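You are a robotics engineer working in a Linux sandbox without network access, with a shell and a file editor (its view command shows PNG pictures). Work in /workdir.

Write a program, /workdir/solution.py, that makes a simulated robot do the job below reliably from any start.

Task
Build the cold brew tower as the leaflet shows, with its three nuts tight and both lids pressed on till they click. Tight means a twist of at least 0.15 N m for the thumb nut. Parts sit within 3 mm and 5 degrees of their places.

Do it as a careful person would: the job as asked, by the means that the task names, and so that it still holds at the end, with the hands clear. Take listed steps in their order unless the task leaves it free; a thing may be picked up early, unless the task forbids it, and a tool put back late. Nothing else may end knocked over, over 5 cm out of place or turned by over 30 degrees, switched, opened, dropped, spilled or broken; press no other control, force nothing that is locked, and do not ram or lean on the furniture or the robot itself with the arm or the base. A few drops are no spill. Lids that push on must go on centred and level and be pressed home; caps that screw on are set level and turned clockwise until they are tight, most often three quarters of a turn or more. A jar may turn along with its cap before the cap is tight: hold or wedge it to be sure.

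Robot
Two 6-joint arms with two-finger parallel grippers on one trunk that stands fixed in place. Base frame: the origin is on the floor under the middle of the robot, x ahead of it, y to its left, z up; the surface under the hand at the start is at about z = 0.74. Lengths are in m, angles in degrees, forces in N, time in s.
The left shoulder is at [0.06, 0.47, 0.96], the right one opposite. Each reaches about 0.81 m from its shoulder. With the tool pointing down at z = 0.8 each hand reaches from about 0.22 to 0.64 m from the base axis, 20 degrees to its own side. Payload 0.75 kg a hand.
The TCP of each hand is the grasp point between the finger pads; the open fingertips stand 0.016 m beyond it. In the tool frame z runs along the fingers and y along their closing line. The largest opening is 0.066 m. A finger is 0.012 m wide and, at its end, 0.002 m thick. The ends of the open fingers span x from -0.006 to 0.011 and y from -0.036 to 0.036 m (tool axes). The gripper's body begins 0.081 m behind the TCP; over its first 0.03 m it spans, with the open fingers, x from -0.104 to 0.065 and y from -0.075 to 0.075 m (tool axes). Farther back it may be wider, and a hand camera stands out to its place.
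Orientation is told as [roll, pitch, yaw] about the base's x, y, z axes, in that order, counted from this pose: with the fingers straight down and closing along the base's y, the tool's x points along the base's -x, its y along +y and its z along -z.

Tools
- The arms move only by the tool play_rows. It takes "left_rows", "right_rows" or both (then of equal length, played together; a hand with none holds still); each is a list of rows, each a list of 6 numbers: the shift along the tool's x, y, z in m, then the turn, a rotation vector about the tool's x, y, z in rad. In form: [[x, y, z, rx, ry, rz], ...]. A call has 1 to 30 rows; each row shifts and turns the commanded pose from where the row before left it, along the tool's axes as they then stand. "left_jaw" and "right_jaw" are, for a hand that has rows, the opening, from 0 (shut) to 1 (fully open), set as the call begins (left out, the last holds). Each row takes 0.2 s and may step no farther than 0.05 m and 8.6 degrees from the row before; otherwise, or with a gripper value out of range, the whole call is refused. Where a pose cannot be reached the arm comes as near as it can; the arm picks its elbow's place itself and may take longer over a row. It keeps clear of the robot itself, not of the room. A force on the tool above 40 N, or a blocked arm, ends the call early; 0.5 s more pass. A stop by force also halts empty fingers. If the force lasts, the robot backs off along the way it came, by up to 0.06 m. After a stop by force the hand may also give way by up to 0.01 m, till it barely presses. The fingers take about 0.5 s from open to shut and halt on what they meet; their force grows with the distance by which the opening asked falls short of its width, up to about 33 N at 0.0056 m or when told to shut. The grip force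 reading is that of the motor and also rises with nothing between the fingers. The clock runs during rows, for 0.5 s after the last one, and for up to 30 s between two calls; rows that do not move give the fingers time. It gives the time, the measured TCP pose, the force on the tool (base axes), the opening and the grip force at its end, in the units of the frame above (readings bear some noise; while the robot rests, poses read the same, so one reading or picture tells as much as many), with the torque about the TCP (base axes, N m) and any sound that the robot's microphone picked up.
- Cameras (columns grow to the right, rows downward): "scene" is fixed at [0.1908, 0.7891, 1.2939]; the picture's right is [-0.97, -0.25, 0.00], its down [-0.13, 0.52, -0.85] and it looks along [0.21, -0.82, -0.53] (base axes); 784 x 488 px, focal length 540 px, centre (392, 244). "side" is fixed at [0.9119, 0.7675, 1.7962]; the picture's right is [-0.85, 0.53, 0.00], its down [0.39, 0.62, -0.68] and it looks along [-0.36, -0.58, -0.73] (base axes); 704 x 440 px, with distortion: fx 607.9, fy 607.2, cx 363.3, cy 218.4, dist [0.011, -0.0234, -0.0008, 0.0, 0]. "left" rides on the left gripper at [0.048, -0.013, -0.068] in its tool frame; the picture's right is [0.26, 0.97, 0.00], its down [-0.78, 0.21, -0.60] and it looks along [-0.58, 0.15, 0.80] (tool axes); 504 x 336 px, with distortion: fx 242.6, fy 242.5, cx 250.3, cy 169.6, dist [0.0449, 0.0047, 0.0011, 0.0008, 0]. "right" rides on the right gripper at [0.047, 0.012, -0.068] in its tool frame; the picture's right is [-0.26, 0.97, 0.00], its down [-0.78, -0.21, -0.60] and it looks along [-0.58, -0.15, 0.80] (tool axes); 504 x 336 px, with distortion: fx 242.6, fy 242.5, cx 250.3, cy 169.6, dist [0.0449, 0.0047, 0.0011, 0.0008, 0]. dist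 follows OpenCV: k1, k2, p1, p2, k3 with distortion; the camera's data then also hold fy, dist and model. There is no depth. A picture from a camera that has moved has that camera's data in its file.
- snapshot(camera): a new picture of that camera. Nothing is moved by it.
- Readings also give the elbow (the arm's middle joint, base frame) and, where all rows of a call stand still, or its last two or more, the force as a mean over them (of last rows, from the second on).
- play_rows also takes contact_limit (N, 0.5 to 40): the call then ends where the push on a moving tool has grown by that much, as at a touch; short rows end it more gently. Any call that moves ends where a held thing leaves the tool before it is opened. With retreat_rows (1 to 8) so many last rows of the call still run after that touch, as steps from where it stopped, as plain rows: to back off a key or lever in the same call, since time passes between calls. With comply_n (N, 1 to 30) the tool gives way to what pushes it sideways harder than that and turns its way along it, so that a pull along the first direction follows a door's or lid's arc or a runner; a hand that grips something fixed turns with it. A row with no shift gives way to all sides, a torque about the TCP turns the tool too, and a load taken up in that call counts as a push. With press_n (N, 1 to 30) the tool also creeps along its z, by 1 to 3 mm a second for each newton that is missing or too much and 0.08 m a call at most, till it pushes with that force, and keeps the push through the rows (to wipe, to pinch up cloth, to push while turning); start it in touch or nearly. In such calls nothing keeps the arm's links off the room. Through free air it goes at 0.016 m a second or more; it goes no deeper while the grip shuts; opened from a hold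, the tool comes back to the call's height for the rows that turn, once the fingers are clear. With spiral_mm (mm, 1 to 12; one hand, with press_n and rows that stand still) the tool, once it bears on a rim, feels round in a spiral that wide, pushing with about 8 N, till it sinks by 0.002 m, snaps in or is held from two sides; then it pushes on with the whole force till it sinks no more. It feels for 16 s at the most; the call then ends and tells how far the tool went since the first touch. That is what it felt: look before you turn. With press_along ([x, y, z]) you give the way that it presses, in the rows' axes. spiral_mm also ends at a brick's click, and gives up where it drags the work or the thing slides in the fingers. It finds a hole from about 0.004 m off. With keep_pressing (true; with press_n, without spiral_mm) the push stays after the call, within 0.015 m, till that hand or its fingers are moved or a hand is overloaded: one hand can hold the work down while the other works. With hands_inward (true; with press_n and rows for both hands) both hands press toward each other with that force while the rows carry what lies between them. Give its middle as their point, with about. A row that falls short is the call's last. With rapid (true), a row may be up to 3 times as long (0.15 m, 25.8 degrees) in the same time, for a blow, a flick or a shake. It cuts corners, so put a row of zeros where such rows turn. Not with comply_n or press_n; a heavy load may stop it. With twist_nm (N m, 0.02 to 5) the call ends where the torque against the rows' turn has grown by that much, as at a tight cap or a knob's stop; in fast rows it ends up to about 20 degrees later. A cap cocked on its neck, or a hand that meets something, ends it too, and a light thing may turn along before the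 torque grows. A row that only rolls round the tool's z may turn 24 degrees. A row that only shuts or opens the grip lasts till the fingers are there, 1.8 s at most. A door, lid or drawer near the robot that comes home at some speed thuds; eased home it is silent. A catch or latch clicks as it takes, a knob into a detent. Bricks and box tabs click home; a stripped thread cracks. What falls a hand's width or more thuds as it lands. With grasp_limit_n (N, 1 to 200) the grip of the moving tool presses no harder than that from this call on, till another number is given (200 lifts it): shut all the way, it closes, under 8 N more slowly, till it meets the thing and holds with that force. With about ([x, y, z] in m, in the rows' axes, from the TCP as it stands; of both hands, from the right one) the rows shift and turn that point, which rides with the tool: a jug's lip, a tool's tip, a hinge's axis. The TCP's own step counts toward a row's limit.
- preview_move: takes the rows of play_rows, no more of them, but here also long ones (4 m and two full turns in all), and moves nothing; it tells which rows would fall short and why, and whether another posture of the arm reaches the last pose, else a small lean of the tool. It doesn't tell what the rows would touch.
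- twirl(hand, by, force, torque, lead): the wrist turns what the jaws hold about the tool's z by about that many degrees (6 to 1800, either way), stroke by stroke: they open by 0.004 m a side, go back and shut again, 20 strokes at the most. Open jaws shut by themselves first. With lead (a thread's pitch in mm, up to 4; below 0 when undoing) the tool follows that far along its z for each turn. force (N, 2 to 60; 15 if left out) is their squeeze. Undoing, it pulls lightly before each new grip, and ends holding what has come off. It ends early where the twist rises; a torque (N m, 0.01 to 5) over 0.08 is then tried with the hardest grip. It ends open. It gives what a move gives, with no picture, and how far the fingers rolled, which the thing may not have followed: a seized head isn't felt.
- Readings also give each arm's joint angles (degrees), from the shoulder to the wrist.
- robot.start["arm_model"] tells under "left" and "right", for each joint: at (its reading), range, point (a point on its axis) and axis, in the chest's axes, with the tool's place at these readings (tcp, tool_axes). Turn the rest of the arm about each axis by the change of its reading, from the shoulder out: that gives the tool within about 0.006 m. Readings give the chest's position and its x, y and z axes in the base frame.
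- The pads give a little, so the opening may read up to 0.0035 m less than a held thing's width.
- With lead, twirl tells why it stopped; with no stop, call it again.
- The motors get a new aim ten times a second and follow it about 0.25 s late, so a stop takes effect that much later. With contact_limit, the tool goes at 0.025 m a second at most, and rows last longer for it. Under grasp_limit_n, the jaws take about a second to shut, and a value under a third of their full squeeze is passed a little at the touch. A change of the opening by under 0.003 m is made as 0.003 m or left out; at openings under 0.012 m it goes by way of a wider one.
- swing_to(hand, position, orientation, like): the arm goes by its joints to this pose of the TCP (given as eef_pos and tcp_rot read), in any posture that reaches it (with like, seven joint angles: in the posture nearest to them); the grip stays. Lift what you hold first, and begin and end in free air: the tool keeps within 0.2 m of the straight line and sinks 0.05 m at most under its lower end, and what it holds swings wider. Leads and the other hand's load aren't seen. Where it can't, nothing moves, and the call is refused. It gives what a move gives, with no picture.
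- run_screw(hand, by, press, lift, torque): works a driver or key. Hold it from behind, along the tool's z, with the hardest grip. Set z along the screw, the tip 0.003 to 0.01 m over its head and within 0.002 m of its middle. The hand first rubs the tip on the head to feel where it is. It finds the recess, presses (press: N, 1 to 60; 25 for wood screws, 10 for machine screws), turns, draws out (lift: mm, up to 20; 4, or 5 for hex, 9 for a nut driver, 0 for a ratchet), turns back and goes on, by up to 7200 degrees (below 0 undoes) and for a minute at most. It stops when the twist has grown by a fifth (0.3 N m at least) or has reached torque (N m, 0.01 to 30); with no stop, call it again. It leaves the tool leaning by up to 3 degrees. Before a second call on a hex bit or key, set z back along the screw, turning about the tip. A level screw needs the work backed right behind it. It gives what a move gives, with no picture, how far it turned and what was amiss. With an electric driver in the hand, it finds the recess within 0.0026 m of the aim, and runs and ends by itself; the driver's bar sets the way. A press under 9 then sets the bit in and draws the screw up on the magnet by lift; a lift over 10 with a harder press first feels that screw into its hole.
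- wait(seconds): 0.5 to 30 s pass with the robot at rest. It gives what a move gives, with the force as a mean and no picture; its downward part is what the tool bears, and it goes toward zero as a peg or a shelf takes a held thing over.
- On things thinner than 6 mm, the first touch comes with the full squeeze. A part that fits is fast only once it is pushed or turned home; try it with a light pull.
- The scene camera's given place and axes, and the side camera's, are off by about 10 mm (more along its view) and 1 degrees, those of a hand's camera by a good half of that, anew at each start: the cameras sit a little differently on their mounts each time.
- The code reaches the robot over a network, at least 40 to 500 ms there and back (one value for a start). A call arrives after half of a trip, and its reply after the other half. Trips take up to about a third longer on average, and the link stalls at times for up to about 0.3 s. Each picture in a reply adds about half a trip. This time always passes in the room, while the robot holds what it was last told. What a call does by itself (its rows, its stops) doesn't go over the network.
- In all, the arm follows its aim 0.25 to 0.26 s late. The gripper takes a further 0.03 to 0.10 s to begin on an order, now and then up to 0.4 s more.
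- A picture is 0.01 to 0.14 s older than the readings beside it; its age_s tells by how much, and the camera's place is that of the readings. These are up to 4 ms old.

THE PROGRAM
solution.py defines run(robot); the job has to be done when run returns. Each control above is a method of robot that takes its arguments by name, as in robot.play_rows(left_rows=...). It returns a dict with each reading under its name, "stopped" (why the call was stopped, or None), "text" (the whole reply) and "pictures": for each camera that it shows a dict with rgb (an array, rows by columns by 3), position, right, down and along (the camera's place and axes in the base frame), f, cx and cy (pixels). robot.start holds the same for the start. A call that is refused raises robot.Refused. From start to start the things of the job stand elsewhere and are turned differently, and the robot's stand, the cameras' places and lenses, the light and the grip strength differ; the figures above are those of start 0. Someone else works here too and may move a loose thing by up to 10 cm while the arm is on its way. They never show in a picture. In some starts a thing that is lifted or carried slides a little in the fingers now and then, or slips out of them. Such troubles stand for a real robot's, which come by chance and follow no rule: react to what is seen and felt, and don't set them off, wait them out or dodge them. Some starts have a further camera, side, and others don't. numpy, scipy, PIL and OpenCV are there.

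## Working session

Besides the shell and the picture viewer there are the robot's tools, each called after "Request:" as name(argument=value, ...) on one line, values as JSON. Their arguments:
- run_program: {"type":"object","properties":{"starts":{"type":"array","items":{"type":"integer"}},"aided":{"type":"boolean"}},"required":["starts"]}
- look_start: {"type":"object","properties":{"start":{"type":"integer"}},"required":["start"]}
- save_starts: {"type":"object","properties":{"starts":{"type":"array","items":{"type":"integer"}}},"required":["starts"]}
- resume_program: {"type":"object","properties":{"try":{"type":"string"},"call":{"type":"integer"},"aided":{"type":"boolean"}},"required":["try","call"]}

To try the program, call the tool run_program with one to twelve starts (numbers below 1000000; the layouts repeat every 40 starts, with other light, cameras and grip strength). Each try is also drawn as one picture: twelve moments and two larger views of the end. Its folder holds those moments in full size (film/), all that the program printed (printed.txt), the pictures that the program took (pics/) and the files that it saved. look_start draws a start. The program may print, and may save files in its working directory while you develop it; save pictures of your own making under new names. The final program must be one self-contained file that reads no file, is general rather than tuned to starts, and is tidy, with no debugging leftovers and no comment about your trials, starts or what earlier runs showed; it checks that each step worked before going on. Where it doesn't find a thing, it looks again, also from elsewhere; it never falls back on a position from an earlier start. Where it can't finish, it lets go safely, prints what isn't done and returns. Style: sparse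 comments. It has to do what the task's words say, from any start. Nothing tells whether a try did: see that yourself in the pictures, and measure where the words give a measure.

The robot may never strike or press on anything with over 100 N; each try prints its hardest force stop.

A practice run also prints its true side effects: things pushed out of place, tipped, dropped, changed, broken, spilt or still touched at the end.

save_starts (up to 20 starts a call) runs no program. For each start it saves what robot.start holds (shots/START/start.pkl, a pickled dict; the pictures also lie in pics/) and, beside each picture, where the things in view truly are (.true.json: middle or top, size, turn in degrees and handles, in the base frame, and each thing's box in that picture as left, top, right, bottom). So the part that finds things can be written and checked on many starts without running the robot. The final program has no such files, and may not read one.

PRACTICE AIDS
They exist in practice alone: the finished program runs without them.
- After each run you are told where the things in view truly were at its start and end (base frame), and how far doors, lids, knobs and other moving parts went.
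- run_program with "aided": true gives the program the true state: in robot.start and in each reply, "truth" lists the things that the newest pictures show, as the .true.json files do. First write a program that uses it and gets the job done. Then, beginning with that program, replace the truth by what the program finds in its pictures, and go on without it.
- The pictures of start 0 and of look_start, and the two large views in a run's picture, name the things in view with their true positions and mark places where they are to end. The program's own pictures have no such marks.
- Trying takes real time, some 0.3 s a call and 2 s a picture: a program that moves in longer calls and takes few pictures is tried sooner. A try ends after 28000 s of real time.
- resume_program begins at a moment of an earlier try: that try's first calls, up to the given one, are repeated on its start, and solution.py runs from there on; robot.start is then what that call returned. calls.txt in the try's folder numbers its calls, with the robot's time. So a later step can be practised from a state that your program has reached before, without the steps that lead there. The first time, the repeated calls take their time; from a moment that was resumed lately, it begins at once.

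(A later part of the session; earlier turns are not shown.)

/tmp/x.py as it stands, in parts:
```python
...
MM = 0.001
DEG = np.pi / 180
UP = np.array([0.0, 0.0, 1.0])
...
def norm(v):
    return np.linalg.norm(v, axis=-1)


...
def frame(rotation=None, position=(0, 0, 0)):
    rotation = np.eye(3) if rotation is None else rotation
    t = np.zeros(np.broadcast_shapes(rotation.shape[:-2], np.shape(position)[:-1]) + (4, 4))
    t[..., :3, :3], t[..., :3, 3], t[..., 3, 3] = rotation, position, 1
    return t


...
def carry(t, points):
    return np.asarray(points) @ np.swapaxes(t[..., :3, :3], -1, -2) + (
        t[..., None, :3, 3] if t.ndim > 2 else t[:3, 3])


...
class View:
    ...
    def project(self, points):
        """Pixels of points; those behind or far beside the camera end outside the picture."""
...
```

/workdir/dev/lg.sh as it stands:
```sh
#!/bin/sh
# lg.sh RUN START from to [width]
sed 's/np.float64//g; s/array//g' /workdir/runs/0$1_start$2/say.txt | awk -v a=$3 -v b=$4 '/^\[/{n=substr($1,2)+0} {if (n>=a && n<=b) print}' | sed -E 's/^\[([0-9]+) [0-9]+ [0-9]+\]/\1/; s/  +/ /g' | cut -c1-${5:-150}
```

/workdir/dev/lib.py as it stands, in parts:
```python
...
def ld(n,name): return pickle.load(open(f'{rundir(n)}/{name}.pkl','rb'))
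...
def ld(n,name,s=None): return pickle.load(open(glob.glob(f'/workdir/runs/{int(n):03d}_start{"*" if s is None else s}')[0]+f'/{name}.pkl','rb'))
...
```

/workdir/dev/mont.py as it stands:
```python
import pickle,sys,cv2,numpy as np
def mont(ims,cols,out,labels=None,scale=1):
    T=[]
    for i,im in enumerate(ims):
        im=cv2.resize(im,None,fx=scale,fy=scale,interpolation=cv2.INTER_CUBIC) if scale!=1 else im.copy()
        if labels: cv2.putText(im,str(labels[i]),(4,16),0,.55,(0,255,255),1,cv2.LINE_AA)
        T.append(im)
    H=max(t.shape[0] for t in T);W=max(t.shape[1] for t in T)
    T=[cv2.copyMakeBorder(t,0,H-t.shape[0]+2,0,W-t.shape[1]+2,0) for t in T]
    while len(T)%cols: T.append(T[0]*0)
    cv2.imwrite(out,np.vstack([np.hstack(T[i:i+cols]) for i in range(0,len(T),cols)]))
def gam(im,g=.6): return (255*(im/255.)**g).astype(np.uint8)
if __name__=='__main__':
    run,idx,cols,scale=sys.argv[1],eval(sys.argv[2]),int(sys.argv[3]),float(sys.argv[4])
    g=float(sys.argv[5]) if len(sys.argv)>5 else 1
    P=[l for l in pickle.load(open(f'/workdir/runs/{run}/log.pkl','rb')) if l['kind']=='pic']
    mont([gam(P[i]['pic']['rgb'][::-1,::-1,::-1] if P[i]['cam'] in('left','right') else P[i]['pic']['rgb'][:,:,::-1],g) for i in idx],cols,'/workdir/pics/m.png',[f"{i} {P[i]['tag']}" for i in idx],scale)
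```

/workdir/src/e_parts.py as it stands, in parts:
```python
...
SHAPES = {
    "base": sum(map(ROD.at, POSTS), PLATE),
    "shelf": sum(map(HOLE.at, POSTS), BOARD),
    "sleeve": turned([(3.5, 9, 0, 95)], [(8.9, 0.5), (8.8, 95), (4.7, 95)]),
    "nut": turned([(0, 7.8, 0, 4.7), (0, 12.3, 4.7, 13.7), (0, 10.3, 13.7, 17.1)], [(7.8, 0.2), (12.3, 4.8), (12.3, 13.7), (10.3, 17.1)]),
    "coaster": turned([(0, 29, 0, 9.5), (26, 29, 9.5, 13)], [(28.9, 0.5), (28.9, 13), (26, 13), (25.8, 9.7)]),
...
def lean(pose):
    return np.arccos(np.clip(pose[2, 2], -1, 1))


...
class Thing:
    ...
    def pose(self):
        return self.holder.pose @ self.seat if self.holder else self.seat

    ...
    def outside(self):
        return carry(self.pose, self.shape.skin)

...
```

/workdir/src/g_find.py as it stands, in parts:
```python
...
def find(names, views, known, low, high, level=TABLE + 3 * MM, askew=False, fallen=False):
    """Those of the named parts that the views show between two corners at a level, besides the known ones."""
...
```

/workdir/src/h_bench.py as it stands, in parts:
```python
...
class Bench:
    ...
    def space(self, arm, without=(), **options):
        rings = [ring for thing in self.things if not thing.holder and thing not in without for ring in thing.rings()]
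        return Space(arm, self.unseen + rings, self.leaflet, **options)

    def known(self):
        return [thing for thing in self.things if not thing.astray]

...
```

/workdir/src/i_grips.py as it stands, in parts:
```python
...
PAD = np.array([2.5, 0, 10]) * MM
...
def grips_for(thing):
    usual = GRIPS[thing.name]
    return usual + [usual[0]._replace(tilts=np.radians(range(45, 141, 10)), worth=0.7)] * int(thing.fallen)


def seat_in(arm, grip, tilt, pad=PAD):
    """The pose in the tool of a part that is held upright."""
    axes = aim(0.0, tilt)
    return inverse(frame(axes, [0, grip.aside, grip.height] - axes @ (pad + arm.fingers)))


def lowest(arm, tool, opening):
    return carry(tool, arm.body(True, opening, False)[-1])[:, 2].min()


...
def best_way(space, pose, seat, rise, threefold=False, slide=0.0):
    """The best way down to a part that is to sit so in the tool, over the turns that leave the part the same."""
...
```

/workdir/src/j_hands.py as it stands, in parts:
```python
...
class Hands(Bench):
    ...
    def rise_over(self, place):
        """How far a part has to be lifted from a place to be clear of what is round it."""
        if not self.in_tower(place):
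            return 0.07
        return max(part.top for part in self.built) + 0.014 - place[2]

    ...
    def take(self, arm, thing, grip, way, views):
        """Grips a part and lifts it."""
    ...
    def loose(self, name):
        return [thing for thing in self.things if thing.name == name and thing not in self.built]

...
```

```bash
cd /workdir; for s in 120 121 122 123 124 125; do echo "#### $s"; dev/lg.sh 30 $s 0 9999 210 | grep -E '=====|DROP|guesses|TROUBLE|relay|RECOVERED|RESULT|FAILED|set down|Error' | sed 's/\.0//g'; done
```

```text
#### 120
136 ===== beaker
153 DROP FROM [ 537.69 -250.41 9002] 13
173 guesses [((0.92), 'beaker', [485, -263, 770], 89, -166), ((0.73), 'beaker', [482, -264, 773], 90, 12), ((0.63), 'beaker', [475, -266, 770], 0, 0), ((0.61), 'beaker', [493, -262, 769]
187 RECOVERED beaker 1.27
200 set down beaker [ 5114 -155.34 739.81] 0
210 RESULT beaker [ 511.39 -153.55 740.38] 0
210 ===== nut
227 DROP FROM [459.49 123.6 878.27] 30
245 guesses [((0.74), 'nut', [462, 122, 751], 0, 0), ((0.49), 'nut', [463, 123, 754], 90, 165), ((0.49), 'nut', [463, 123, 754], 90, 169), ((0.47), 'nut', [461, 124, 756], 91, -12)]
245 TROUBLE Traceback (most recent call last):
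AttributeError: Can't get local object 'drops.<locals>.<lambda>'
268 guesses [((0.83), 'nut', [462, 123, 752], 0, 0), ((0.54), 'nut', [463, 123, 756], 89, 157), ((0.54), 'nut', [460, 123, 755], 169, 8), ((0.53), 'nut', [460, 124, 756], 84, -7)]
268 TROUBLE Traceback (most recent call last):
AttributeError: Can't get local object 'drops.<locals>.<lambda>'
291 guesses [((0.81), 'nut', [461, 123, 753], 0, 0), ((0.54), 'nut', [462, 123, 756], 89, -175), ((0.54), 'nut', [460, 122, 753], 168, 15), ((0.53), 'nut', [462, 123, 756], 89, -174)]
291 TROUBLE Traceback (most recent call last):
AttributeError: Can't get local object 'drops.<locals>.<lambda>'
314 guesses [((0.79), 'nut', [462, 123, 753], 0, 0), ((0.56), 'nut', [463, 123, 755], 91, 179), ((0.56), 'nut', [463, 123, 755], 90, 175), ((0.55), 'nut', [462, 124, 756], 90, -177)]
314 TROUBLE Traceback (most recent call last):
AttributeError: Can't get local object 'drops.<locals>.<lambda>'
337 guesses [((0.82), 'nut', [462, 123, 752], 0, 0), ((0.56), 'nut', [463, 123, 755], 88, 158), ((0.55), 'nut', [459, 123, 758], 89, 14), ((0.55), 'nut', [459, 124, 758], 89, 19)]
337 TROUBLE Traceback (most recent call last):
AttributeError: Can't get local object 'drops.<locals>.<lambda>'
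359 guesses [((0.74), 'nut', [462, 123, 752], 0, 0), ((0.54), 'nut', [460, 121, 753], 171, 36), ((0.47), 'nut', [461, 123, 754], 94, -169), ((0.46), 'nut', [462, 123, 754], 92, -178)]
359 TROUBLE Traceback (most recent call last):
AttributeError: Can't get local object 'drops.<locals>.<lambda>'
383 guesses [((0.92), 'nut', [461, 124, 754], 0, 0), ((0.64), 'nut', [463, 123, 756], 87, 157), ((0.63), 'nut', [462, 123, 755], 87, 164), ((0.57), 'nut', [463, 123, 755], 88, 176)]
383 TROUBLE Traceback (most recent call last):
AttributeError: Can't get local object 'drops.<locals>.<lambda>'
404 guesses [((0.88), 'nut', [462, 123, 753], 0, 0), ((0.51), 'nut', [461, 123, 754], 98, -167), ((0.51), 'nut', [461, 123, 751], 90, -80), ((0.5), 'nut', [460, 123, 754], 86, 5)]
404 TROUBLE Traceback (most recent call last):
AttributeError: Can't get local object 'drops.<locals>.<lambda>'
404 FAILED nut Can't get local object 'drops.<locals>.<lambda>'
405 ===== sleeve
421 DROP FROM [5834 119.75 872.61] 23
438 guesses [((0.98), 'sleeve', [535, 119, 754], 90, -16), ((0.96), 'sleeve', [535, 119, 754], 90, -16), ((0.87), 'sleeve', [536, 118, 754], 89, 164), ((0.86), 'sleeve', [536, 118, 754],
438 TROUBLE Traceback (most recent call last):
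AttributeError: Can't get local object 'drops.<locals>.<lambda>'
460 guesses [((0.88), 'nut', [461, 121, 750], 0, 0), ((0.84), 'sleeve', [535, 119, 754], 90, -16), ((0.83), 'sleeve', [535, 119, 754], 90, -16), ((0.59), 'sleeve', [536, 119, 754], 90, 1
460 TROUBLE Traceback (most recent call last):
AttributeError: Can't get local object 'drops.<locals>.<lambda>'
482 guesses [((0.87), 'sleeve', [536, 118, 754], 90, -16), ((0.86), 'sleeve', [536, 118, 754], 90, -16), ((0.78), 'sleeve', [536, 118, 754], 90, 164), ((0.78), 'sleeve', [536, 118, 754],
 say('guesses', [(round(s, 2), t.name, (t.middle * 1000).round().tolist(), round(np.degrees(lean(t.pose))), round(np.degrees(bearing(t.pose[:, 2])))) for s, t in sorted(guesses, key=lambda guess: -guess[0])[:4]
 if REC and a and str(a[0]) == 'TROUBLE' and sum(' TROUBLE ' in l for l in LINES) > MAX_TROUBLE or REC and _time.time() - T0 > MAX_REAL and str(a[0]) != 'real' and not str(a[0]).startswith('Traceback'): raise K
#### 121
131 ===== cup
148 DROP FROM [ 575.62 -280.28 877.19] 20
168 guesses [((0.47), 'cup', [744, -160, 772], 87, -156), ((0.44), 'cup', [718, -185, 761], 88, -3), ((0.41), 'cup', [716, -193, 778], 0, 0), ((0.39), 'cup', [716, -196, 776], 81, -173)]
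184 guesses [((19), 'cup', [294, -230, 770], 91, 92), ((0.44), 'cup', [717, -175, 771], 92, 41), ((0.43), 'cup', [735, -177, 781], 78, 178), ((0.36), 'cup', [716, -193, 778], 0, 0)]
201 RECOVERED cup 1.34
216 set down cup [450.11 -542 738.64] 0
225 RESULT cup [451.95 -54.19 739.18] 0
225 ===== filter
243 DROP FROM [ 675.47 -343.89 870.71] 31
260 guesses [((0.4), 'filter', [719, -450, 775], 0, 0), ((0.3), 'filter', [592, -407, 774], 0, 0), ((0.28), 'filter', [705, -200, 754], 95, 143), ((0.26), 'filter', [690, -237, 751], 105
276 guesses [((0.37), 'filter', [669, -597, 749], 112, -167), ((0.37), 'filter', [704, -551, 773], 0, 0), ((0.35), 'filter', [689, -225, 754], 103, 77), ((0.34), 'filter', [717, -579, 754.
310 guesses [((0.37), 'filter', [704, -551, 773], 0, 0), ((0.37), 'filter', [672, -596, 745], 112, -164), ((0.35), 'filter', [650, 125, 754], 97, 86), ((0.34), 'filter', [709, -488, 756]
310 TROUBLE Trouble('the filter is nowhere to be seen')
332 guesses [((0.32), 'filter', [722, -438, 774], 0, 0), ((0.28), 'filter', [724, -431, 764], 99, 160), ((0.28), 'filter', [712, -264, 751], 99, 173), ((0.28), 'filter', [703, -439, 754]
348 guesses [((0.42), 'filter', [683, -103, 743], 102, -67), ((0.4), 'filter', [709, -551, 773], 0, 0), ((0.38), 'filter', [747, -536, 774], 0, 0), ((0.35), 'filter', [704, -439, 752], 1
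382 guesses [((0.42), 'filter', [654, 123, 750], 100, 84), ((0.38), 'filter', [709, -551, 773], 0, 0), ((0.36), 'filter', [682, -104, 744], 102, -66), ((0.35), 'filter', [704, -439, 752]
382 TROUBLE Trouble('the filter is nowhere to be seen')
403 guesses [((0.32), 'filter', [719, -427, 759], 99, 164), ((0.3), 'filter', [723, -439, 773], 0, 0), ((0.27), 'filter', [698, -462, 762], 93, -88), ((0.26), 'filter', [694, -249, 753],
 say('guesses', [(round(s, 2), t.name, (t.middle * 1000).round().tolist(), round(np.degrees(lean(t.pose))), round(np.degrees(bearing(t.pose[:, 2])))) for s, t in sorted(guesses, key=lambda guess: -guess[0])[:4]
 if REC and a and str(a[0]) == 'TROUBLE' and sum(' TROUBLE ' in l for l in LINES) > MAX_TROUBLE or REC and _time.time() - T0 > MAX_REAL and str(a[0]) != 'real' and not str(a[0]).startswith('Traceback'): raise K
#### 122
152 ===== tank
167 DROP FROM [ 446.25 -5184 895.18] 15
185 guesses [((14), 'tank', [401, -600, 769], 90, -119), ((0.74), 'tank', [386, -628, 770], 90, 61), ((0.36), 'tank', [400, -595, 776], 0, 0), ((0.33), 'tank', [395, -607, 777], 0, 0)]
201 RECOVERED tank 1.34
214 set down tank [475.86 -94.3 739.46] 0
219 RESULT tank [475.68 -94.59 739.22] 0
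219 ===== needle
234 DROP FROM [ 522.91 -455.15 854.52] 41
251 guesses [((0.72), 'needle', [456, -321, 749], 83, -67), ((0.53), 'needle', [483, -392, 749], 84, 109), ((0.52), 'needle', [483, -393, 750], 85, 109), ((0.12), 'needle', [689, -596, 788
266 RECOVERED needle 1.28
267 TROUBLE Trouble('no place to set the needle down')
273 TROUBLE Trouble('no place to set the needle down')
277 TROUBLE Trouble('no place to set the needle down')
277 TROUBLE Trouble('no place to set the needle down')
282 TROUBLE Trouble('no place to set the needle down')
287 TROUBLE Trouble('no place to set the needle down')
287 TROUBLE Trouble('no place to set the needle down')
292 TROUBLE Trouble('no place to set the needle down')
292 FAILED needle no place to set the needle down
292 ===== sleeve
313 DROP FROM [605.36 190.11 894.7 ] 13
316 FAILED sleeve no place to set the needle down
#### 123
132 ===== sleeve
155 DROP FROM [5534 801 889.34] 12
173 guesses [((0.75), 'sleeve', [566, 99, 757], 90, -7), ((0.75), 'sleeve', [566, 99, 757], 90, -7), ((0.75), 'sleeve', [566, 99, 757], 90, -7), ((0.66), 'sleeve', [567, 99, 757], 90, 17
173 TROUBLE Traceback (most recent call last):
AttributeError: Can't get local object 'drops.<locals>.<lambda>'
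194 guesses [((0.8), 'sleeve', [567, 99, 758], 90, 172), ((0.8), 'sleeve', [567, 99, 758], 90, 172), ((0.77), 'sleeve', [565, 99, 758], 90, -8), ((0.76), 'sleeve', [565, 99, 758], 90, -8
194 TROUBLE Traceback (most recent call last):
AttributeError: Can't get local object 'drops.<locals>.<lambda>'
217 guesses [((0.77), 'sleeve', [567, 99, 757], 90, 172), ((0.77), 'sleeve', [566, 99, 757], 90, -8), ((0.76), 'sleeve', [566, 99, 757], 90, -8), ((0.76), 'sleeve', [566, 99, 757], 90, -
217 TROUBLE Traceback (most recent call last):
AttributeError: Can't get local object 'drops.<locals>.<lambda>'
240 guesses [((0.78), 'sleeve', [566, 99, 757], 90, -8), ((0.78), 'sleeve', [566, 99, 757], 90, -8), ((0.78), 'sleeve', [566, 99, 757], 90, -8), ((0.77), 'sleeve', [567, 99, 757], 90, 17
240 TROUBLE Traceback (most recent call last):
AttributeError: Can't get local object 'drops.<locals>.<lambda>'
264 guesses [((0.88), 'sleeve', [567, 99, 757], 90, 173), ((0.88), 'sleeve', [567, 99, 757], 90, 173), ((0.84), 'sleeve', [567, 99, 757], 90, -7), ((0.83), 'sleeve', [567, 99, 757], 90, 
264 TROUBLE Traceback (most recent call last):
AttributeError: Can't get local object 'drops.<locals>.<lambda>'
287 guesses [((0.95), 'sleeve', [567, 99, 757], 89, -8), ((0.93), 'sleeve', [566, 99, 757], 89, -8), ((0.91), 'sleeve', [567, 99, 757], 91, 172), ((0.91), 'sleeve', [567, 99, 757], 91, 1
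287 TROUBLE Traceback (most recent call last):
AttributeError: Can't get local object 'drops.<locals>.<lambda>'
309 guesses [((0.82), 'sleeve', [568, 99, 758], 91, 173), ((0.82), 'sleeve', [568, 99, 758], 91, 173), ((0.82), 'sleeve', [568, 99, 758], 91, 173), ((0.73), 'sleeve', [567, 99, 758], 89,
309 TROUBLE Traceback (most recent call last):
AttributeError: Can't get local object 'drops.<locals>.<lambda>'
331 guesses [((0.73), 'sleeve', [566, 99, 757], 89, -8), ((0.72), 'sleeve', [566, 99, 757], 89, -8), ((0.72), 'sleeve', [567, 99, 757], 90, 172), ((0.23), 'sleeve', [407, 101, 791], 0, 0
331 TROUBLE Traceback (most recent call last):
AttributeError: Can't get local object 'drops.<locals>.<lambda>'
331 FAILED sleeve Can't get local object 'drops.<locals>.<lambda>'
332 ===== beaker
352 DROP FROM [ 696.18 -458.33 828.58] 15
371 guesses [((0.19), 'sleeve', [679, -283, 765], 82, -80), ((0.15), 'sleeve', [696, -304, 791], 0, 0), ((0.12), 'sleeve', [707, -316, 792], 0, 0), ((0.12), 'sleeve', [713, -308, 790], 0
371 guesses [((0.85), 'beaker', [738, -410, 771], 88, 51), ((0.79), 'beaker', [739, -410, 771], 92, -129), ((0.53), 'beaker', [735, -418, 774], 0, 0), ((0.4), 'beaker', [704, -298, 771],
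376 relay beaker 0 0
376 TROUBLE Trouble('no grip for the beaker')
 if REC and a and str(a[0]) == 'TROUBLE' and sum(' TROUBLE ' in l for l in LINES) > MAX_TROUBLE or REC and _time.time() - T0 > MAX_REAL and str(a[0]) != 'real' and not str(a[0]).startswith('Traceback'): raise K
#### 124
178 ===== nut
206 DROP FROM [355.29 1209 886.42] 36
225 guesses [((04), 'nut', [292, 23, 757], 89, 173), ((0), 'nut', [288, 183, 751], 0, 0), ((0), 'nut', [216, 219, 752], 0, 0), ((0), 'nut', [215, 112, 752], 0, 0)]
225 TROUBLE Traceback (most recent call last):
AttributeError: Can't get local object 'drops.<locals>.<lambda>'
248 guesses [((0), 'nut', [288, 182, 751], 0, 0), ((0), 'nut', [216, 102, 751], 0, 0), ((0), 'nut', [227, 80, 752], 0, 0), ((0), 'nut', [316, 186, 751], 0, 0)]
248 TROUBLE Traceback (most recent call last):
AttributeError: Can't get local object 'drops.<locals>.<lambda>'
271 guesses [((0), 'nut', [289, 182, 752], 0, 0), ((0), 'nut', [217, 75, 752], 0, 0), ((0), 'nut', [218, 120, 752], 0, 0), ((0), 'nut', [315, 186, 752], 0, 0)]
271 TROUBLE Traceback (most recent call last):
AttributeError: Can't get local object 'drops.<locals>.<lambda>'
297 guesses [((0), 'nut', [289, 182, 752], 0, 0), ((0), 'nut', [288, 286, 752], 0, 0), ((0), 'nut', [210, 191, 751], 0, 0), ((0), 'nut', [244, 276, 752], 0, 0)]
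297 TROUBLE Traceback (most recent call last):
AttributeError: Can't get local object 'drops.<locals>.<lambda>'
325 guesses [((0), 'nut', [288, 182, 751], 0, 0), ((0), 'nut', [219, 125, 751], 0, 0), ((0), 'nut', [365, 196, 750], 0, 0), ((0), 'nut', [313, 185, 753], 0, 0)]
325 TROUBLE Traceback (most recent call last):
AttributeError: Can't get local object 'drops.<locals>.<lambda>'
349 guesses [((09), 'nut', [382, 194, 759], 179, 122), ((0), 'nut', [288, 183, 752], 0, 0), ((0), 'nut', [216, 94, 752], 0, 0), ((0), 'nut', [290, 215, 752], 0, 0)]
349 TROUBLE Traceback (most recent call last):
AttributeError: Can't get local object 'drops.<locals>.<lambda>'
372 guesses [((0.22), 'nut', [386, 200, 758], 87, -164), ((0.21), 'nut', [420, 242, 756], 88, -105), ((0.21), 'nut', [385, 200, 758], 89, 13), ((0), 'nut', [288, 182, 752], 0, 0)]
372 TROUBLE Traceback (most recent call last):
AttributeError: Can't get local object 'drops.<locals>.<lambda>'
396 guesses [((0), 'nut', [288, 182, 752], 0, 0), ((0), 'nut', [226, 198, 752], 0, 0), ((0), 'nut', [228, 176, 752], 0, 0), ((0), 'nut', [228, 123, 752], 0, 0)]
396 TROUBLE Traceback (most recent call last):
AttributeError: Can't get local object 'drops.<locals>.<lambda>'
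396 FAILED nut Can't get local object 'drops.<locals>.<lambda>'
398 ===== cup
415 DROP FROM [ 543.84 -121.36 846.79] 23
434 guesses [((0.34), 'nut', [685, -24, 753], 0, 0), ((0.33), 'nut', [673, -53, 750], 0, 0), ((0.3), 'nut', [681, -28, 759], 173, -55), ((0.25), 'nut', [675, -50, 758], 90, 119)]
434 guesses [((0.57), 'cup', [391, -224, 765], 89, -77), ((0.42), 'cup', [677, -52, 778], 0, 0), ((0.38), 'cup', [695, -30, 773], 89, 7), ((0.37), 'cup', [708, -34, 777], 82, 176)]
 if REC and a and str(a[0]) == 'TROUBLE' and sum(' TROUBLE ' in l for l in LINES) > MAX_TROUBLE or REC and _time.time() - T0 > MAX_REAL and str(a[0]) != 'real' and not str(a[0]).startswith('Traceback'): raise K
#### 125
137 ===== filter
155 DROP FROM [ 382.13 -4183 905.96] 27
173 guesses [((0.9), 'filter', [362, -467, 756], 102, -113), ((0.5), 'filter', [209, -377, 775], 0, 0), ((0.43), 'filter', [358, -470, 758], 97, 73), ((0.41), 'filter', [364, -461, 760],
190 RECOVERED filter 1.23
203 set down filter [ 375.62 -229.37 737.11] 0
211 RESULT filter [ 375.78 -230.7 737.66] 0
211 ===== tank
227 DROP FROM [ 538.41 -506.76 828.73] 12
244 guesses [((1.17), 'tank', [575, -551, 773], 82, -39), ((0.68), 'tank', [599, -572, 774], 90, 139), ((0.52), 'tank', [566, -543, 776], 0, 0), ((0.43), 'tank', [576, -554, 767], 91, 7)
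258 RECOVERED tank 1.34
270 set down tank [ 560. -183.41 737.11] 0
277 RESULT tank [ 560.74 -183.59 737.91] 0
277 ===== pale lid
298 DROP FROM [ 2896 -540.14 897.88] 41
315 guesses [((0.82), 'pale lid', [251, -585, 755], 0, 0), ((0.35), 'pale lid', [238, -562, 752], 0, 0), ((0.14), 'pale lid', [254, -612, 752], 0, 0), ((0.14), 'pale lid', [220, -634, 751.
333 guesses [((0.84), 'pale lid', [251, -585, 756], 0, 0), ((0.16), 'pale lid', [233, -454, 751], 0, 0), ((0.13), 'pale lid', [221, -525, 750], 0, 0), ((0.12), 'pale lid', [221, -496, 752.
352 guesses [((0.87), 'pale lid', [251, -585, 755], 0, 0), ((0.18), 'pale lid', [237, -529, 752], 0, 0), ((0.16), 'pale lid', [227, -424, 750], 0, 0), ((0.15), 'pale lid', [255, -611, 753.
357 TROUBLE Trouble("the pale lid can't be made out")
376 guesses [((0.85), 'pale lid', [251, -585, 756], 0, 0), ((0.23), 'pale lid', [257, -774, 748], 0, 0), ((0.16), 'pale lid', [236, -529, 752], 0, 0), ((0.16), 'pale lid', [234, -474, 750.
395 guesses [((0.83), 'pale lid', [251, -584, 756], 0, 0), ((0.21), 'pale lid', [255, -772, 751], 0, 0), ((0.16), 'pale lid', [222, -534, 750], 0, 0), ((0.11), 'pale lid', [304, -558, 751.
413 guesses [((0.96), 'pale lid', [251, -585, 755], 0, 0), ((0.25), 'pale lid', [260, -772, 751], 0, 0), ((0.2), 'pale lid', [241, -527, 751], 0, 0), ((0.16), 'pale lid', [252, -612, 753
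418 TROUBLE Trouble("the pale lid can't be made out")
439 guesses [((0.77), 'pale lid', [254, -585, 750], 0, 0), ((0.18), 'pale lid', [234, -529, 753], 0, 0), ((0.14), 'pale lid', [244, -610, 751], 0, 0), ((0.12), 'pale lid', [230, -442, 751.
458 guesses [((0.88), 'pale lid', [251, -585, 756], 0, 0), ((0.37), 'pale lid', [257, -774, 748], 0, 0), ((0.19), 'pale lid', [230, -775, 749], 0, 0), ((0.12), 'pale lid', [231, -530, 752.
476 guesses [((0.87), 'pale lid', [251, -585, 755], 0, 0), ((0.28), 'pale lid', [258, -772, 751], 0, 0), ((0.15), 'pale lid', [222, -476, 750], 0, 0), ((0.13), 'pale lid', [230, -530, 753.
492 RECOVERED pale lid 1.33
500 TROUBLE Halted('stopped in row 8 (right hand): the arm was blocked (hand on something outside); the commanded pose is now the measured one')
524 set down pale lid [ 302.79 -192.71 737.11] 0
533 RESULT pale lid [ 301.88 -194.91 739.83] 0
```

```bash
cd /workdir; for s in 126 127 128 129 130 131; do echo "#### $s"; dev/lg.sh 30 $s 0 9999 150 | grep -E '=====|DROP|guesses|TROUBLE|relay|RECOVERED|RESULT|FAILED|set down|Error' | sed 's/\.0//g'; done
```

```text
#### 126
135 ===== needle
150 DROP FROM [ 415.39 -316. 835.84] 41
168 guesses [((0.93), 'needle', [471, -331, 754], 86, 5), ((0.92), 'needle', [471, -331, 754], 86, 5), ((0.57), 'needle', [545, -319, 
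186 RECOVERED needle 1.29
187 TROUBLE Trouble('no place to set the needle down')
193 TROUBLE Trouble('no place to set the needle down')
197 TROUBLE Trouble('no place to set the needle down')
197 TROUBLE Trouble('no place to set the needle down')
202 TROUBLE Trouble('no place to set the needle down')
206 TROUBLE Trouble('no place to set the needle down')
206 TROUBLE Trouble('no place to set the needle down')
210 TROUBLE Trouble('no place to set the needle down')
210 FAILED needle no place to set the needle down
210 ===== beaker
220 relay beaker 0 0
220 TROUBLE Trouble('no grip for the beaker')
234 relay beaker 0 0
 self.relay(thing, target, views)
 File "solution.py", line 1903, in relay
 say('relay', thing.name, mark, mark and (rest[:3, 3], lean(rest) / DEG)) #D
 if REC and a and str(a[0]) == 'TROUBLE' and sum(' TROUBLE ' in l for l in LINES) > MAX_TROUBLE or REC and _time.time() - T0 > MAX_REAL and str(a[0]) 
#### 127
129 ===== beaker
147 DROP FROM [ 699.91 -384.78 8146] 18
167 guesses [((1), 'beaker', [718, -469, 767], 90, -125), ((0.94), 'beaker', [716, -470, 767], 88, 54), ((0.55), 'beaker', [620, -445.
183 RECOVERED beaker 0.38
196 set down beaker [649.76 -96.21 739.19] 0
206 RESULT beaker [650.48 -94.61 739.52] 0
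206 ===== sleeve
225 DROP FROM [626.77 136.97 906.93] 21
242 guesses [((0.96), 'sleeve', [583, 166, 767], 71, -35), ((0.94), 'sleeve', [583, 166, 767], 71, -36), ((0.43), 'sleeve', [584, 165,
242 TROUBLE Traceback (most recent call last):
AttributeError: Can't get local object 'drops.<locals>.<lambda>'
263 guesses [((0.89), 'sleeve', [583, 166, 768], 73, -35), ((0.88), 'sleeve', [583, 166, 768], 72, -35), ((0.34), 'sleeve', [586, 167,
263 TROUBLE Traceback (most recent call last):
AttributeError: Can't get local object 'drops.<locals>.<lambda>'
284 guesses [((0.97), 'sleeve', [583, 165, 768], 71, -35), ((0.96), 'sleeve', [583, 165, 768], 71, -35), ((0.37), 'sleeve', [583, 164,
284 TROUBLE Traceback (most recent call last):
AttributeError: Can't get local object 'drops.<locals>.<lambda>'
306 guesses [((0.95), 'sleeve', [583, 165, 768], 72, -35), ((0.93), 'sleeve', [583, 165, 768], 71, -35), ((0.26), 'sleeve', [589, 176,
306 TROUBLE Traceback (most recent call last):
AttributeError: Can't get local object 'drops.<locals>.<lambda>'
327 guesses [((0.92), 'sleeve', [583, 165, 768], 71, -35), ((0.9), 'sleeve', [583, 165, 768], 71, -35), ((0.27), 'sleeve', [759, 95, 7
327 TROUBLE Traceback (most recent call last):
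AttributeError: Can't get local object 'drops.<locals>.<lambda>'
348 guesses [((0.92), 'sleeve', [583, 165, 768], 71, -35), ((0.92), 'sleeve', [583, 165, 768], 71, -35), ((0.33), 'sleeve', [584, 167,
348 TROUBLE Traceback (most recent call last):
AttributeError: Can't get local object 'drops.<locals>.<lambda>'
369 guesses [((0.96), 'sleeve', [583, 166, 768], 71, -35), ((0.95), 'sleeve', [583, 166, 768], 71, -35), ((0.28), 'sleeve', [585, 169,
369 TROUBLE Traceback (most recent call last):
AttributeError: Can't get local object 'drops.<locals>.<lambda>'
390 guesses [((0.95), 'sleeve', [583, 166, 768], 72, -35), ((0.94), 'sleeve', [583, 166, 768], 71, -35), ((0.3), 'sleeve', [587, 170, 
390 TROUBLE Traceback (most recent call last):
AttributeError: Can't get local object 'drops.<locals>.<lambda>'
390 FAILED sleeve Can't get local object 'drops.<locals>.<lambda>'
391 ===== brown lid
408 DROP FROM [ 355.51 -314.66 922.8 ] 39
425 guesses [((1.22), 'brown lid', [348, -301, 753], 0, 0), ((0.28), 'sleeve', [336, -292, 791], 0, 0), ((0.15), 'brown lid', [330, -307
441 RECOVERED brown lid 0.79
452 set down brown lid [449.79 -984 739.19] 0
459 RESULT brown lid [447.41 -99.36 7402] 0
#### 128
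133 ===== sleeve
154 DROP FROM [620.5 238.31 890.65] 26
172 guesses [((1.11), 'sleeve', [653, 291, 757], 90, 83), ((1.11), 'sleeve', [653, 291, 757], 89, 83), ((1.11), 'sleeve', [653, 291, 7
172 TROUBLE Traceback (most recent call last):
AttributeError: Can't get local object 'drops.<locals>.<lambda>'
192 guesses [((18), 'sleeve', [653, 291, 757], 89, 83), ((0.96), 'sleeve', [654, 291, 755], 87, -99), ((0.96), 'sleeve', [654, 291, 
192 TROUBLE Traceback (most recent call last):
AttributeError: Can't get local object 'drops.<locals>.<lambda>'
212 guesses [((16), 'sleeve', [653, 291, 756], 90, 82), ((16), 'sleeve', [653, 291, 756], 90, 83), ((16), 'sleeve', [653, 291, 7
212 TROUBLE Traceback (most recent call last):
AttributeError: Can't get local object 'drops.<locals>.<lambda>'
232 guesses [((14), 'sleeve', [653, 291, 757], 90, 83), ((14), 'sleeve', [653, 291, 757], 90, 83), ((13), 'sleeve', [653, 291, 7
232 TROUBLE Traceback (most recent call last):
AttributeError: Can't get local object 'drops.<locals>.<lambda>'
252 guesses [((18), 'sleeve', [653, 291, 756], 90, 82), ((18), 'sleeve', [653, 291, 756], 90, 83), ((18), 'sleeve', [653, 291, 7
252 TROUBLE Traceback (most recent call last):
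AttributeError: Can't get local object 'drops.<locals>.<lambda>'
272 guesses [((1.13), 'sleeve', [653, 291, 756], 91, 82), ((1.11), 'sleeve', [653, 291, 756], 90, 82), ((1.1), 'sleeve', [653, 291, 75
272 TROUBLE Traceback (most recent call last):
AttributeError: Can't get local object 'drops.<locals>.<lambda>'
292 guesses [((1.13), 'sleeve', [653, 291, 756], 90, 83), ((0.95), 'sleeve', [653, 291, 756], 89, -98), ((0.26), 'sleeve', [606, 305, 
292 TROUBLE Traceback (most recent call last):
AttributeError: Can't get local object 'drops.<locals>.<lambda>'
313 guesses [((1.11), 'sleeve', [653, 291, 757], 90, 83), ((1.11), 'sleeve', [653, 291, 757], 90, 83), ((1.11), 'sleeve', [653, 291, 7
313 TROUBLE Traceback (most recent call last):
AttributeError: Can't get local object 'drops.<locals>.<lambda>'
313 FAILED sleeve Can't get local object 'drops.<locals>.<lambda>'
314 ===== cup
338 DROP FROM [ 730.4 -266.84 846.19] 12
357 guesses [((0.3), 'sleeve', [737, -136, 792], 0, 0), ((0.21), 'sleeve', [787, -118, 767], 82, -159), ((0.12), 'sleeve', [790, -137,
357 guesses [((0.66), 'cup', [794, -311, 768], 89, -36), ((0.44), 'cup', [749, -132, 775], 0, 0), ((0.41), 'cup', [741, -106, 776], 
361 relay cup 0 0
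361 TROUBLE Trouble('no grip for the cup')
373 relay cup 0 0
 self.relay(thing, target, views)
 File "solution.py", line 1903, in relay
 say('relay', thing.name, mark, mark and (rest[:3, 3], lean(rest) / DEG)) #D
 if REC and a and str(a[0]) == 'TROUBLE' and sum(' TROUBLE ' in l for l in LINES) > MAX_TROUBLE or REC and _time.time() - T0 > MAX_REAL and str(a[0]) 
#### 129
158 ===== nut
180 DROP FROM [540.41 238.67 855.9 ] 19
197 guesses [((0.9), 'nut', [580, 305, 756], 0, 0), ((0.74), 'nut', [579, 304, 760], 169, 85), ((0.73), 'nut', [581, 306, 759], 84, 
197 TROUBLE Traceback (most recent call last):
AttributeError: Can't get local object 'drops.<locals>.<lambda>'
218 guesses [((0.9), 'nut', [580, 305, 756], 0, 0), ((0.82), 'nut', [580, 306, 759], 169, -68), ((0.76), 'nut', [582, 306, 757], 82,
218 TROUBLE Traceback (most recent call last):
AttributeError: Can't get local object 'drops.<locals>.<lambda>'
239 guesses [((0.94), 'nut', [580, 305, 756], 0, 0), ((0.77), 'nut', [580, 306, 759], 169, -101), ((0.75), 'nut', [580, 305, 759], 9
239 TROUBLE Traceback (most recent call last):
AttributeError: Can't get local object 'drops.<locals>.<lambda>'
260 guesses [((0.87), 'nut', [580, 304, 756], 0, 0), ((0.72), 'nut', [579, 304, 758], 91, -8), ((0.71), 'nut', [580, 305, 755], 92, 
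260 TROUBLE Traceback (most recent call last):
AttributeError: Can't get local object 'drops.<locals>.<lambda>'
281 guesses [((0.96), 'nut', [580, 305, 757], 0, 0), ((0.8), 'nut', [579, 305, 760], 169, -26), ((0.76), 'nut', [578, 304, 757], 90,
281 TROUBLE Traceback (most recent call last):
AttributeError: Can't get local object 'drops.<locals>.<lambda>'
302 guesses [((0.94), 'nut', [580, 305, 756], 0, 0), ((0.75), 'nut', [584, 305, 756], 89, -165), ((0.73), 'nut', [584, 305, 755], 86
302 TROUBLE Traceback (most recent call last):
AttributeError: Can't get local object 'drops.<locals>.<lambda>'
323 guesses [((0.92), 'nut', [580, 304, 756], 0, 0), ((0.74), 'nut', [583, 306, 757], 86, -173), ((0.74), 'nut', [582, 306, 758], 84
323 TROUBLE Traceback (most recent call last):
AttributeError: Can't get local object 'drops.<locals>.<lambda>'
345 guesses [((0.88), 'nut', [580, 304, 756], 0, 0), ((0.75), 'nut', [583, 305, 757], 88, -175), ((0.74), 'nut', [580, 304, 757], 88
345 TROUBLE Traceback (most recent call last):
AttributeError: Can't get local object 'drops.<locals>.<lambda>'
345 FAILED nut Can't get local object 'drops.<locals>.<lambda>'
346 ===== tank
364 DROP FROM [ 564. -236.73 914.3 ] 36
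381 guesses [((0.14), 'nut', [729, -123, 762], 89, -61), ((0.14), 'nut', [731, -124, 762], 88, 110), ((0), 'nut', [502, -406, 751]
381 guesses [((0.55), 'tank', [536, -214, 779], 0, 0), ((0.39), 'tank', [554, -230, 776], 82, 124), ((0.28), 'tank', [520, -191, 774
399 guesses [((03), 'nut', [733, -122, 759], 90, 114), ((0), 'nut', [651, -170, 752], 0, 0), ((0), 'nut', [536, -220, 751], 0,
399 guesses [((0.54), 'tank', [537, -215, 777], 0, 0), ((0.36), 'tank', [546, -218, 775], 87, -54), ((0.34), 'tank', [418, -229, 761
417 guesses [((0.35), 'nut', [733, -138, 753], 0, 0), ((0.23), 'nut', [737, -138, 755], 177, 80), ((0.2), 'nut', [761, -123, 762], 8
417 guesses [((0.54), 'tank', [537, -215, 777], 0, 0), ((0.33), 'tank', [548, -216, 774], 90, -61), ((0.32), 'tank', [418, -229, 773
 say('guesses', [(round(s, 2), t.name, (t.middle * 1000).round().tolist(), round(np.degrees(lean(t.pose))), round(np.degrees(bearing(t.pose[:, 2])))) 
 if REC and a and str(a[0]) == 'TROUBLE' and sum(' TROUBLE ' in l for l in LINES) > MAX_TROUBLE or REC and _time.time() - T0 > MAX_REAL and str(a[0]) 
#### 130
131 ===== pale lid
146 DROP FROM [ 308.23 -496.46 862.32] 12
164 guesses [((1.24), 'pale lid', [308, -496, 755], 0, 0), ((0.13), 'pale lid', [230, -392, 750], 0, 0), ((0.11), 'pale lid', [289, -550
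182 RECOVERED pale lid 1.35
197 set down pale lid [ 290.84 -204.81 745.17] 0
206 RESULT pale lid [ 289.64 -202.25 741.16] 0
206 ===== filter
222 DROP FROM [ 416.93 -404.94 867.98] 35
239 guesses [((0.73), 'filter', [415, -345, 757], 97, 97), ((0.43), 'filter', [387, -327, 778], 0, 0), ((0.41), 'filter', [412, -337, 
248 relay filter 0 0
248 TROUBLE Trouble('no grip for the filter')
258 relay filter 0 0
258 TROUBLE Trouble('no grip for the filter')
269 relay filter 0 0
269 TROUBLE Trouble('no grip for the filter')
279 relay filter 0 0
279 TROUBLE Trouble('no grip for the filter')
288 relay filter 0 0
288 TROUBLE Trouble('no grip for the filter')
 if REC and a and str(a[0]) == 'TROUBLE' and sum(' TROUBLE ' in l for l in LINES) > MAX_TROUBLE or REC and _time.time() - T0 > MAX_REAL and str(a[0]) 
#### 131
134 ===== brown lid
152 DROP FROM [ 371.72 -412.3 892.39] 31
170 guesses [((1.17), 'brown lid', [355, -422, 753], 0, 0), ((0.19), 'brown lid', [338, -428, 750], 0, 0), ((0.16), 'brown lid', [248, -
186 RECOVERED brown lid 0.75
199 set down brown lid [ 356. -2066 739.85] 0
207 RESULT brown lid [ 355.89 -207.53 740.19] 0
207 ===== needle
226 DROP FROM [ 505.31 -449.38 8476] 43
243 guesses [((0.78), 'needle', [444, -456, 750], 83, 165), ((0.12), 'needle', [418, -478, 788], 0, 0), ((0.11), 'needle', [473, -489,
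264 RECOVERED needle 1.29
275 set down needle [ 523.68 -1641 743.35] 87
281 RESULT needle [ 520.83 -162.18 739.36] 84
281 ===== shelf
303 DROP FROM [393.29 928 869.94] 32
324 guesses [((1.15), 'shelf', [413, 82, 759], 0, 0), ((0.24), 'shelf', [433, 132, 758], 0, 0), ((0.24), 'shelf', [417, 136, 761], 0
324 TROUBLE Traceback (most recent call last):
AttributeError: Can't get local object 'drops.<locals>.<lambda>'
345 guesses [((1.25), 'shelf', [413, 82, 759], 0, 0), ((0.31), 'shelf', [362, 68, 760], 0, 0), ((0.3), 'shelf', [452, 115, 759], 0, 
345 TROUBLE Traceback (most recent call last):
AttributeError: Can't get local object 'drops.<locals>.<lambda>'
366 guesses [((1.18), 'shelf', [413, 82, 759], 0, 0), ((0.3), 'shelf', [366, 117, 760], 0, 0), ((0.29), 'shelf', [362, 69, 760], 0, 
366 TROUBLE Traceback (most recent call last):
AttributeError: Can't get local object 'drops.<locals>.<lambda>'
389 guesses [((1.16), 'shelf', [412, 82, 759], 0, 0), ((0.27), 'shelf', [367, 117, 760], 0, 0), ((0.27), 'shelf', [361, 85, 759], 0,
389 TROUBLE Traceback (most recent call last):
AttributeError: Can't get local object 'drops.<locals>.<lambda>'
411 guesses [((1.2), 'shelf', [413, 82, 759], 0, 0), ((0.28), 'shelf', [465, 89, 759], 0, 0), ((0.24), 'shelf', [361, 87, 758], 0, 0
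411 TROUBLE Traceback (most recent call last):
AttributeError: Can't get local object 'drops.<locals>.<lambda>'
431 guesses [((1.16), 'shelf', [413, 82, 759], 0, 0), ((0.31), 'shelf', [362, 71, 759], 0, 0), ((0.23), 'shelf', [367, 115, 759], 0,
431 TROUBLE Traceback (most recent call last):
AttributeError: Can't get local object 'drops.<locals>.<lambda>'
454 guesses [((1.22), 'shelf', [413, 82, 759], 0, 0), ((0.35), 'shelf', [454, 113, 759], 0, 0), ((0.29), 'shelf', [406, 133, 759], 0
454 TROUBLE Traceback (most recent call last):
AttributeError: Can't get local object 'drops.<locals>.<lambda>'
478 guesses [((1.19), 'shelf', [413, 82, 759], 0, 0), ((0.24), 'shelf', [367, 116, 760], 0, 0), ((0.22), 'shelf', [360, 70, 759], 0,
478 TROUBLE Traceback (most recent call last):
AttributeError: Can't get local object 'drops.<locals>.<lambda>'
478 FAILED shelf Can't get local object 'drops.<locals>.<lambda>'
```

```bash
cd /workdir/dev; cat > l3.py <<'EOF'
from lib import *
# l3.py run:start:stock:x,y,z[:span] ...  crops round a point
ims=[];lab=[]
for a in sys.argv[1:]:
    r,s,n,c,*span=a.split(':');b,views,spots,truth=ld(r,'stock'+n,s);c=np.array(c.split(','),float)/1000;k=0
    print([t for t in truth if norm(np.array(t.get('middle',[9,9,9]))-c)<.03])
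    for v in sorted(views,key=lambda v:norm(v.eye-c)):
        p=v.project(c)
        if (p>15).all() and (p<[489,321]).all() and k<4:
            S=float(span[0] if span else .13)*242/norm(v.eye-c);z=280/S;o=p-S/2;k+=1
            ims.append(np.ascontiguousarray(cv2.warpAffine(np.clip(v.tones,0,255).astype(np.uint8)[...,::-1],np.array([[z,0,-o[0]*z],[0,z,-o[1]*z]]),(280,280),flags=cv2.INTER_CUBIC)[::-1,::-1]));lab.append(f'{s} {(v.eye-c).round(2)}')
    while k<4: ims.append(np.zeros((280,280,3),np.uint8));lab.append('');k+=1
mont(ims,4,'/workdir/pics/m.png',lab)
EOF
OMP_NUM_THREADS=1 python3 l3.py 30:120:173:485,-263,770 30:127:167:718,-469,767 30:123:371:738,-410,771 30:121:260:722,-296,752 30:130:239:415,-345,757; ls ../runs/030_start124
```

```text
[]
[]
[]
[]
[]
calls.pkl
calls.txt
cp_0.pkl
cp_1.pkl
film
film.png
keep.pkl
pics
printed.txt
say.txt
solution.py
stock119.pkl
stock141.pkl
stock225.pkl
stock248.pkl
stock271.pkl
stock297.pkl
stock325.pkl
stock349.pkl
stock372.pkl
stock396.pkl
stock434.pkl
```

View /workdir/pics/m.png

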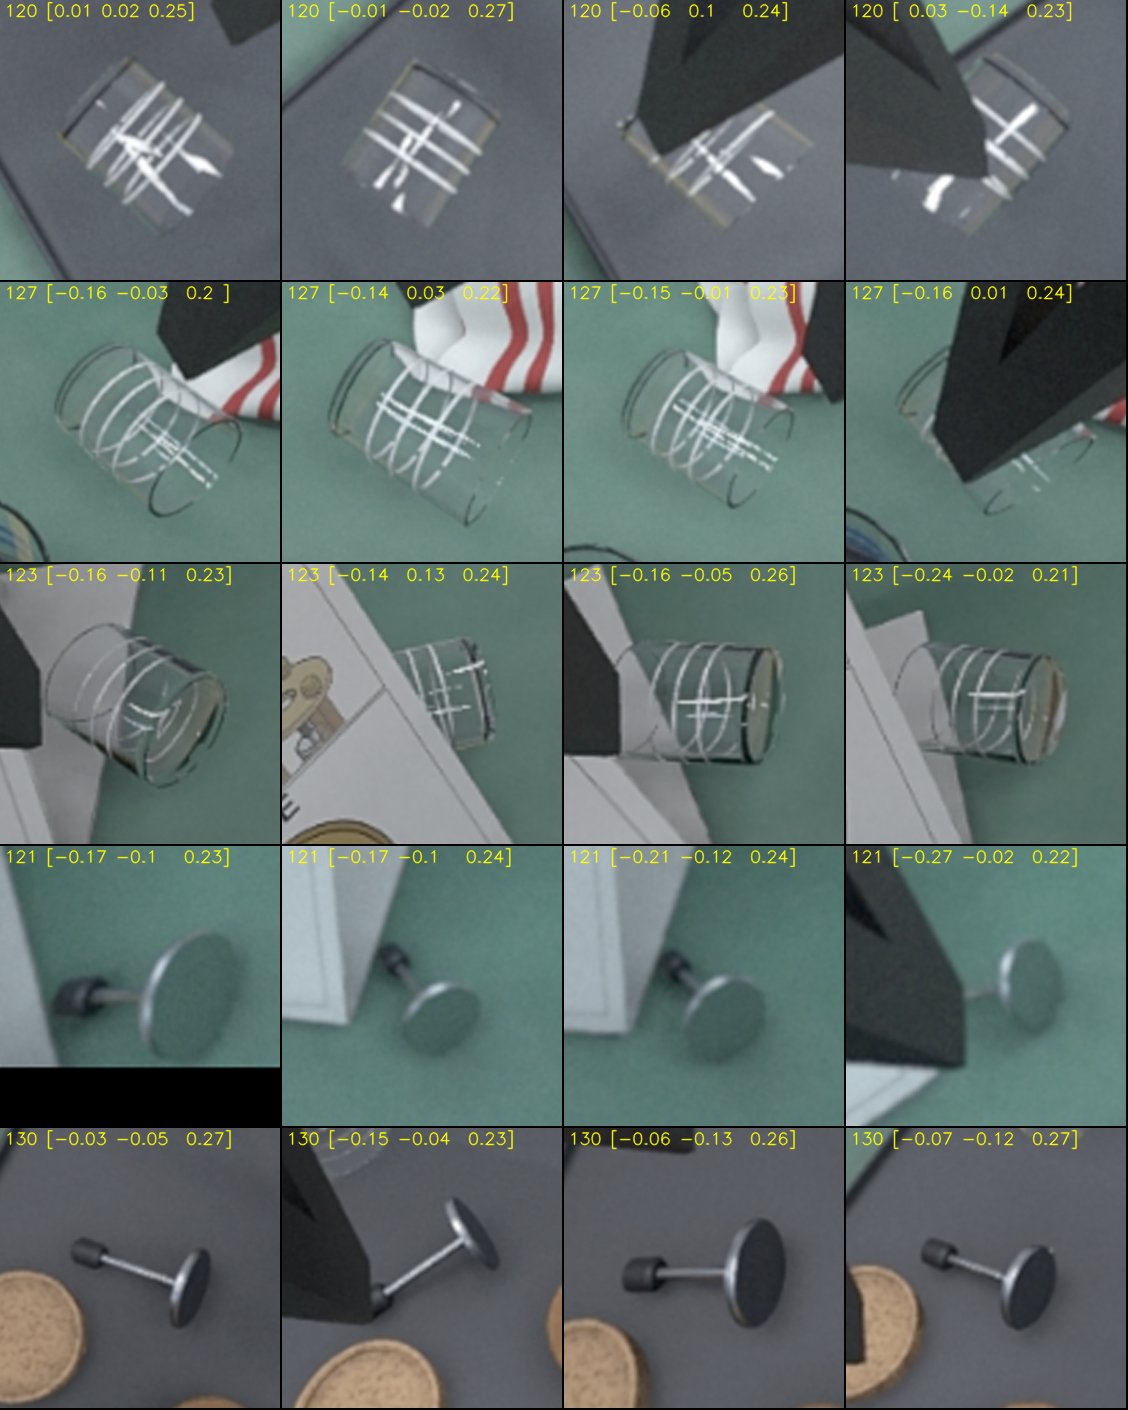

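```bash
cd /workdir/dev; cat > l4.py <<'EOF'
from lib import *
b,views,spots,truth=ld(30,'stock239',130)
for t in b.things: t.shape=SHAPES[t.name]
f=find(['filter'],views,b.known(),[.35,-.42],[.5,-.28],fallen=True)[0]
old=b.loose('filter')[0]; old.seat=f.seat; old.astray=False
print(old.place,lean(old.pose)/DEG,old.outside[:,2].min(),carry(old.pose,.057*UP))
tg=b.built[0].pose@frame(None,.1257*UP)
for arm in b.arms:
    g=grips_for(old)[-1]
    here=b.space(arm,[old],width=g.opening,other=False);there=b.space(arm,[old],width=g.width+.007,other=False)
    for tilt in g.tilts:
        seat=seat_in(arm,g,tilt,PAD+3*MM*UP)
        put=best_way(there,tg,seat,b.rise_over(tg[:3,3]));take=best_way(here,old.pose,seat,.07)
        print(arm.hand,round(tilt/DEG),round(put.mark,2),round(take.mark,2),round(lowest(arm,take.tool,g.opening),4),None if take.path is None else np.degrees(take.path[-1]).round())
EOF
OMP_NUM_THREADS=1 python3 l4.py; cat > l5.py <<'EOF'
from lib import *
b,views,spots,truth=ld(30,'stock225',124)
mont([np.ascontiguousarray(np.clip(v.tones,0,255).astype(np.uint8)[::-1,::-1,::-1]) for v in views[:6]],3,'/workdir/pics/m.png',[str(v.eye.round(2)) for v in views[:6]])
EOF
python3 l5.py
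```

```text
[0 0 7] guesses [(np.float64(0.91), 'filter', [413.0, -345.0, 759.0], 103, 92), (np.float64(0.47), 'filter', [385.0, -332.0, 766.0], 99, 176), (np.float64(0.43), 'filter', [387.0, -327.0, 777.0], 0, 0), (np.float64(0.37), 'filter', [411.0, -367.0, 771.0], 0, 0)]
[ 0.41 -0.37  0.77] 103.48945521690732 0.7460384471185921 [ 0.41 -0.32  0.75]
left 45 1.21 -9.0 0.7153 None
left 55 1.13 -9.0 0.7425 None
left 65 1.22 -9.0 0.7481 None
left 75 1.24 -9.0 0.7484 None
left 85 1.25 -9.0 0.749 None
left 95 1.25 -9.0 0.7496 None
left 105 0.82 -9.0 0.7501 None
left 115 -9.0 -9.0 0.7491 None
left 125 -9.0 -9.0 0.7482 None
left 135 -9.0 -9.0 0.7475 None
right 45 1.18 -1.88 0.7153 [ 44.  55.  83. -39.  90. -30.]
right 55 1.2 -0.11 0.7358 [ 38.  55.  77. -28.  92. -46.]
right 65 1.22 -0.08 0.744 [ 35.  50.  82. -22.  84. -48.]
right 75 1.24 -0.04 0.7443 [ 32.  45.  87. -16.  77. -52.]
right 85 1.25 -0.01 0.7456 [ 29.  39.  94. -11.  67. -55.]
right 95 1.18 0.02 0.7454 [ 24.  38.  96.  -2.  64. -64.]
right 105 -9.0 0.05 0.746 [ 20.  35. 100.   8.  59. -73.]
right 115 -9.0 0.12 0.745 [ 15.  34. 103.  18.  55. -83.]
right 125 -9.0 0.21 0.7442 [ 11.  34. 106.  30.  54. -96.]
right 135 -9.0 0.23 0.7435 [   6.   35.  109.   42.   54. -108.]Traceback (most recent call last):
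  File "/workdir/dev/l5.py", line 2, in <module>
    b,views,spots,truth=ld(30,'stock225',124)
                        ~~^^^^^^^^^^^^^^^^^^^
  File "/workdir/dev/lib.py", line 11, in ld
    def ld(n,name,s=None): return pickle.load(open(glob.glob(f'/workdir/runs/{int(n):03d}_start{"*" if s is None else s}')[0]+f'/{name}.pkl','rb'))
                                  ~~~~~~~~~~~^^^^^^^^^^^^^^^^^^^^^^^^^^^^^^^^^^^^^^^^^^^^^^^^^^^^^^^^^^^^^^^^^^^^^^^^^^^^^^^^^^^^^^^^^^^^^^^^^^^^^^
EOFError: Ran out of input
```

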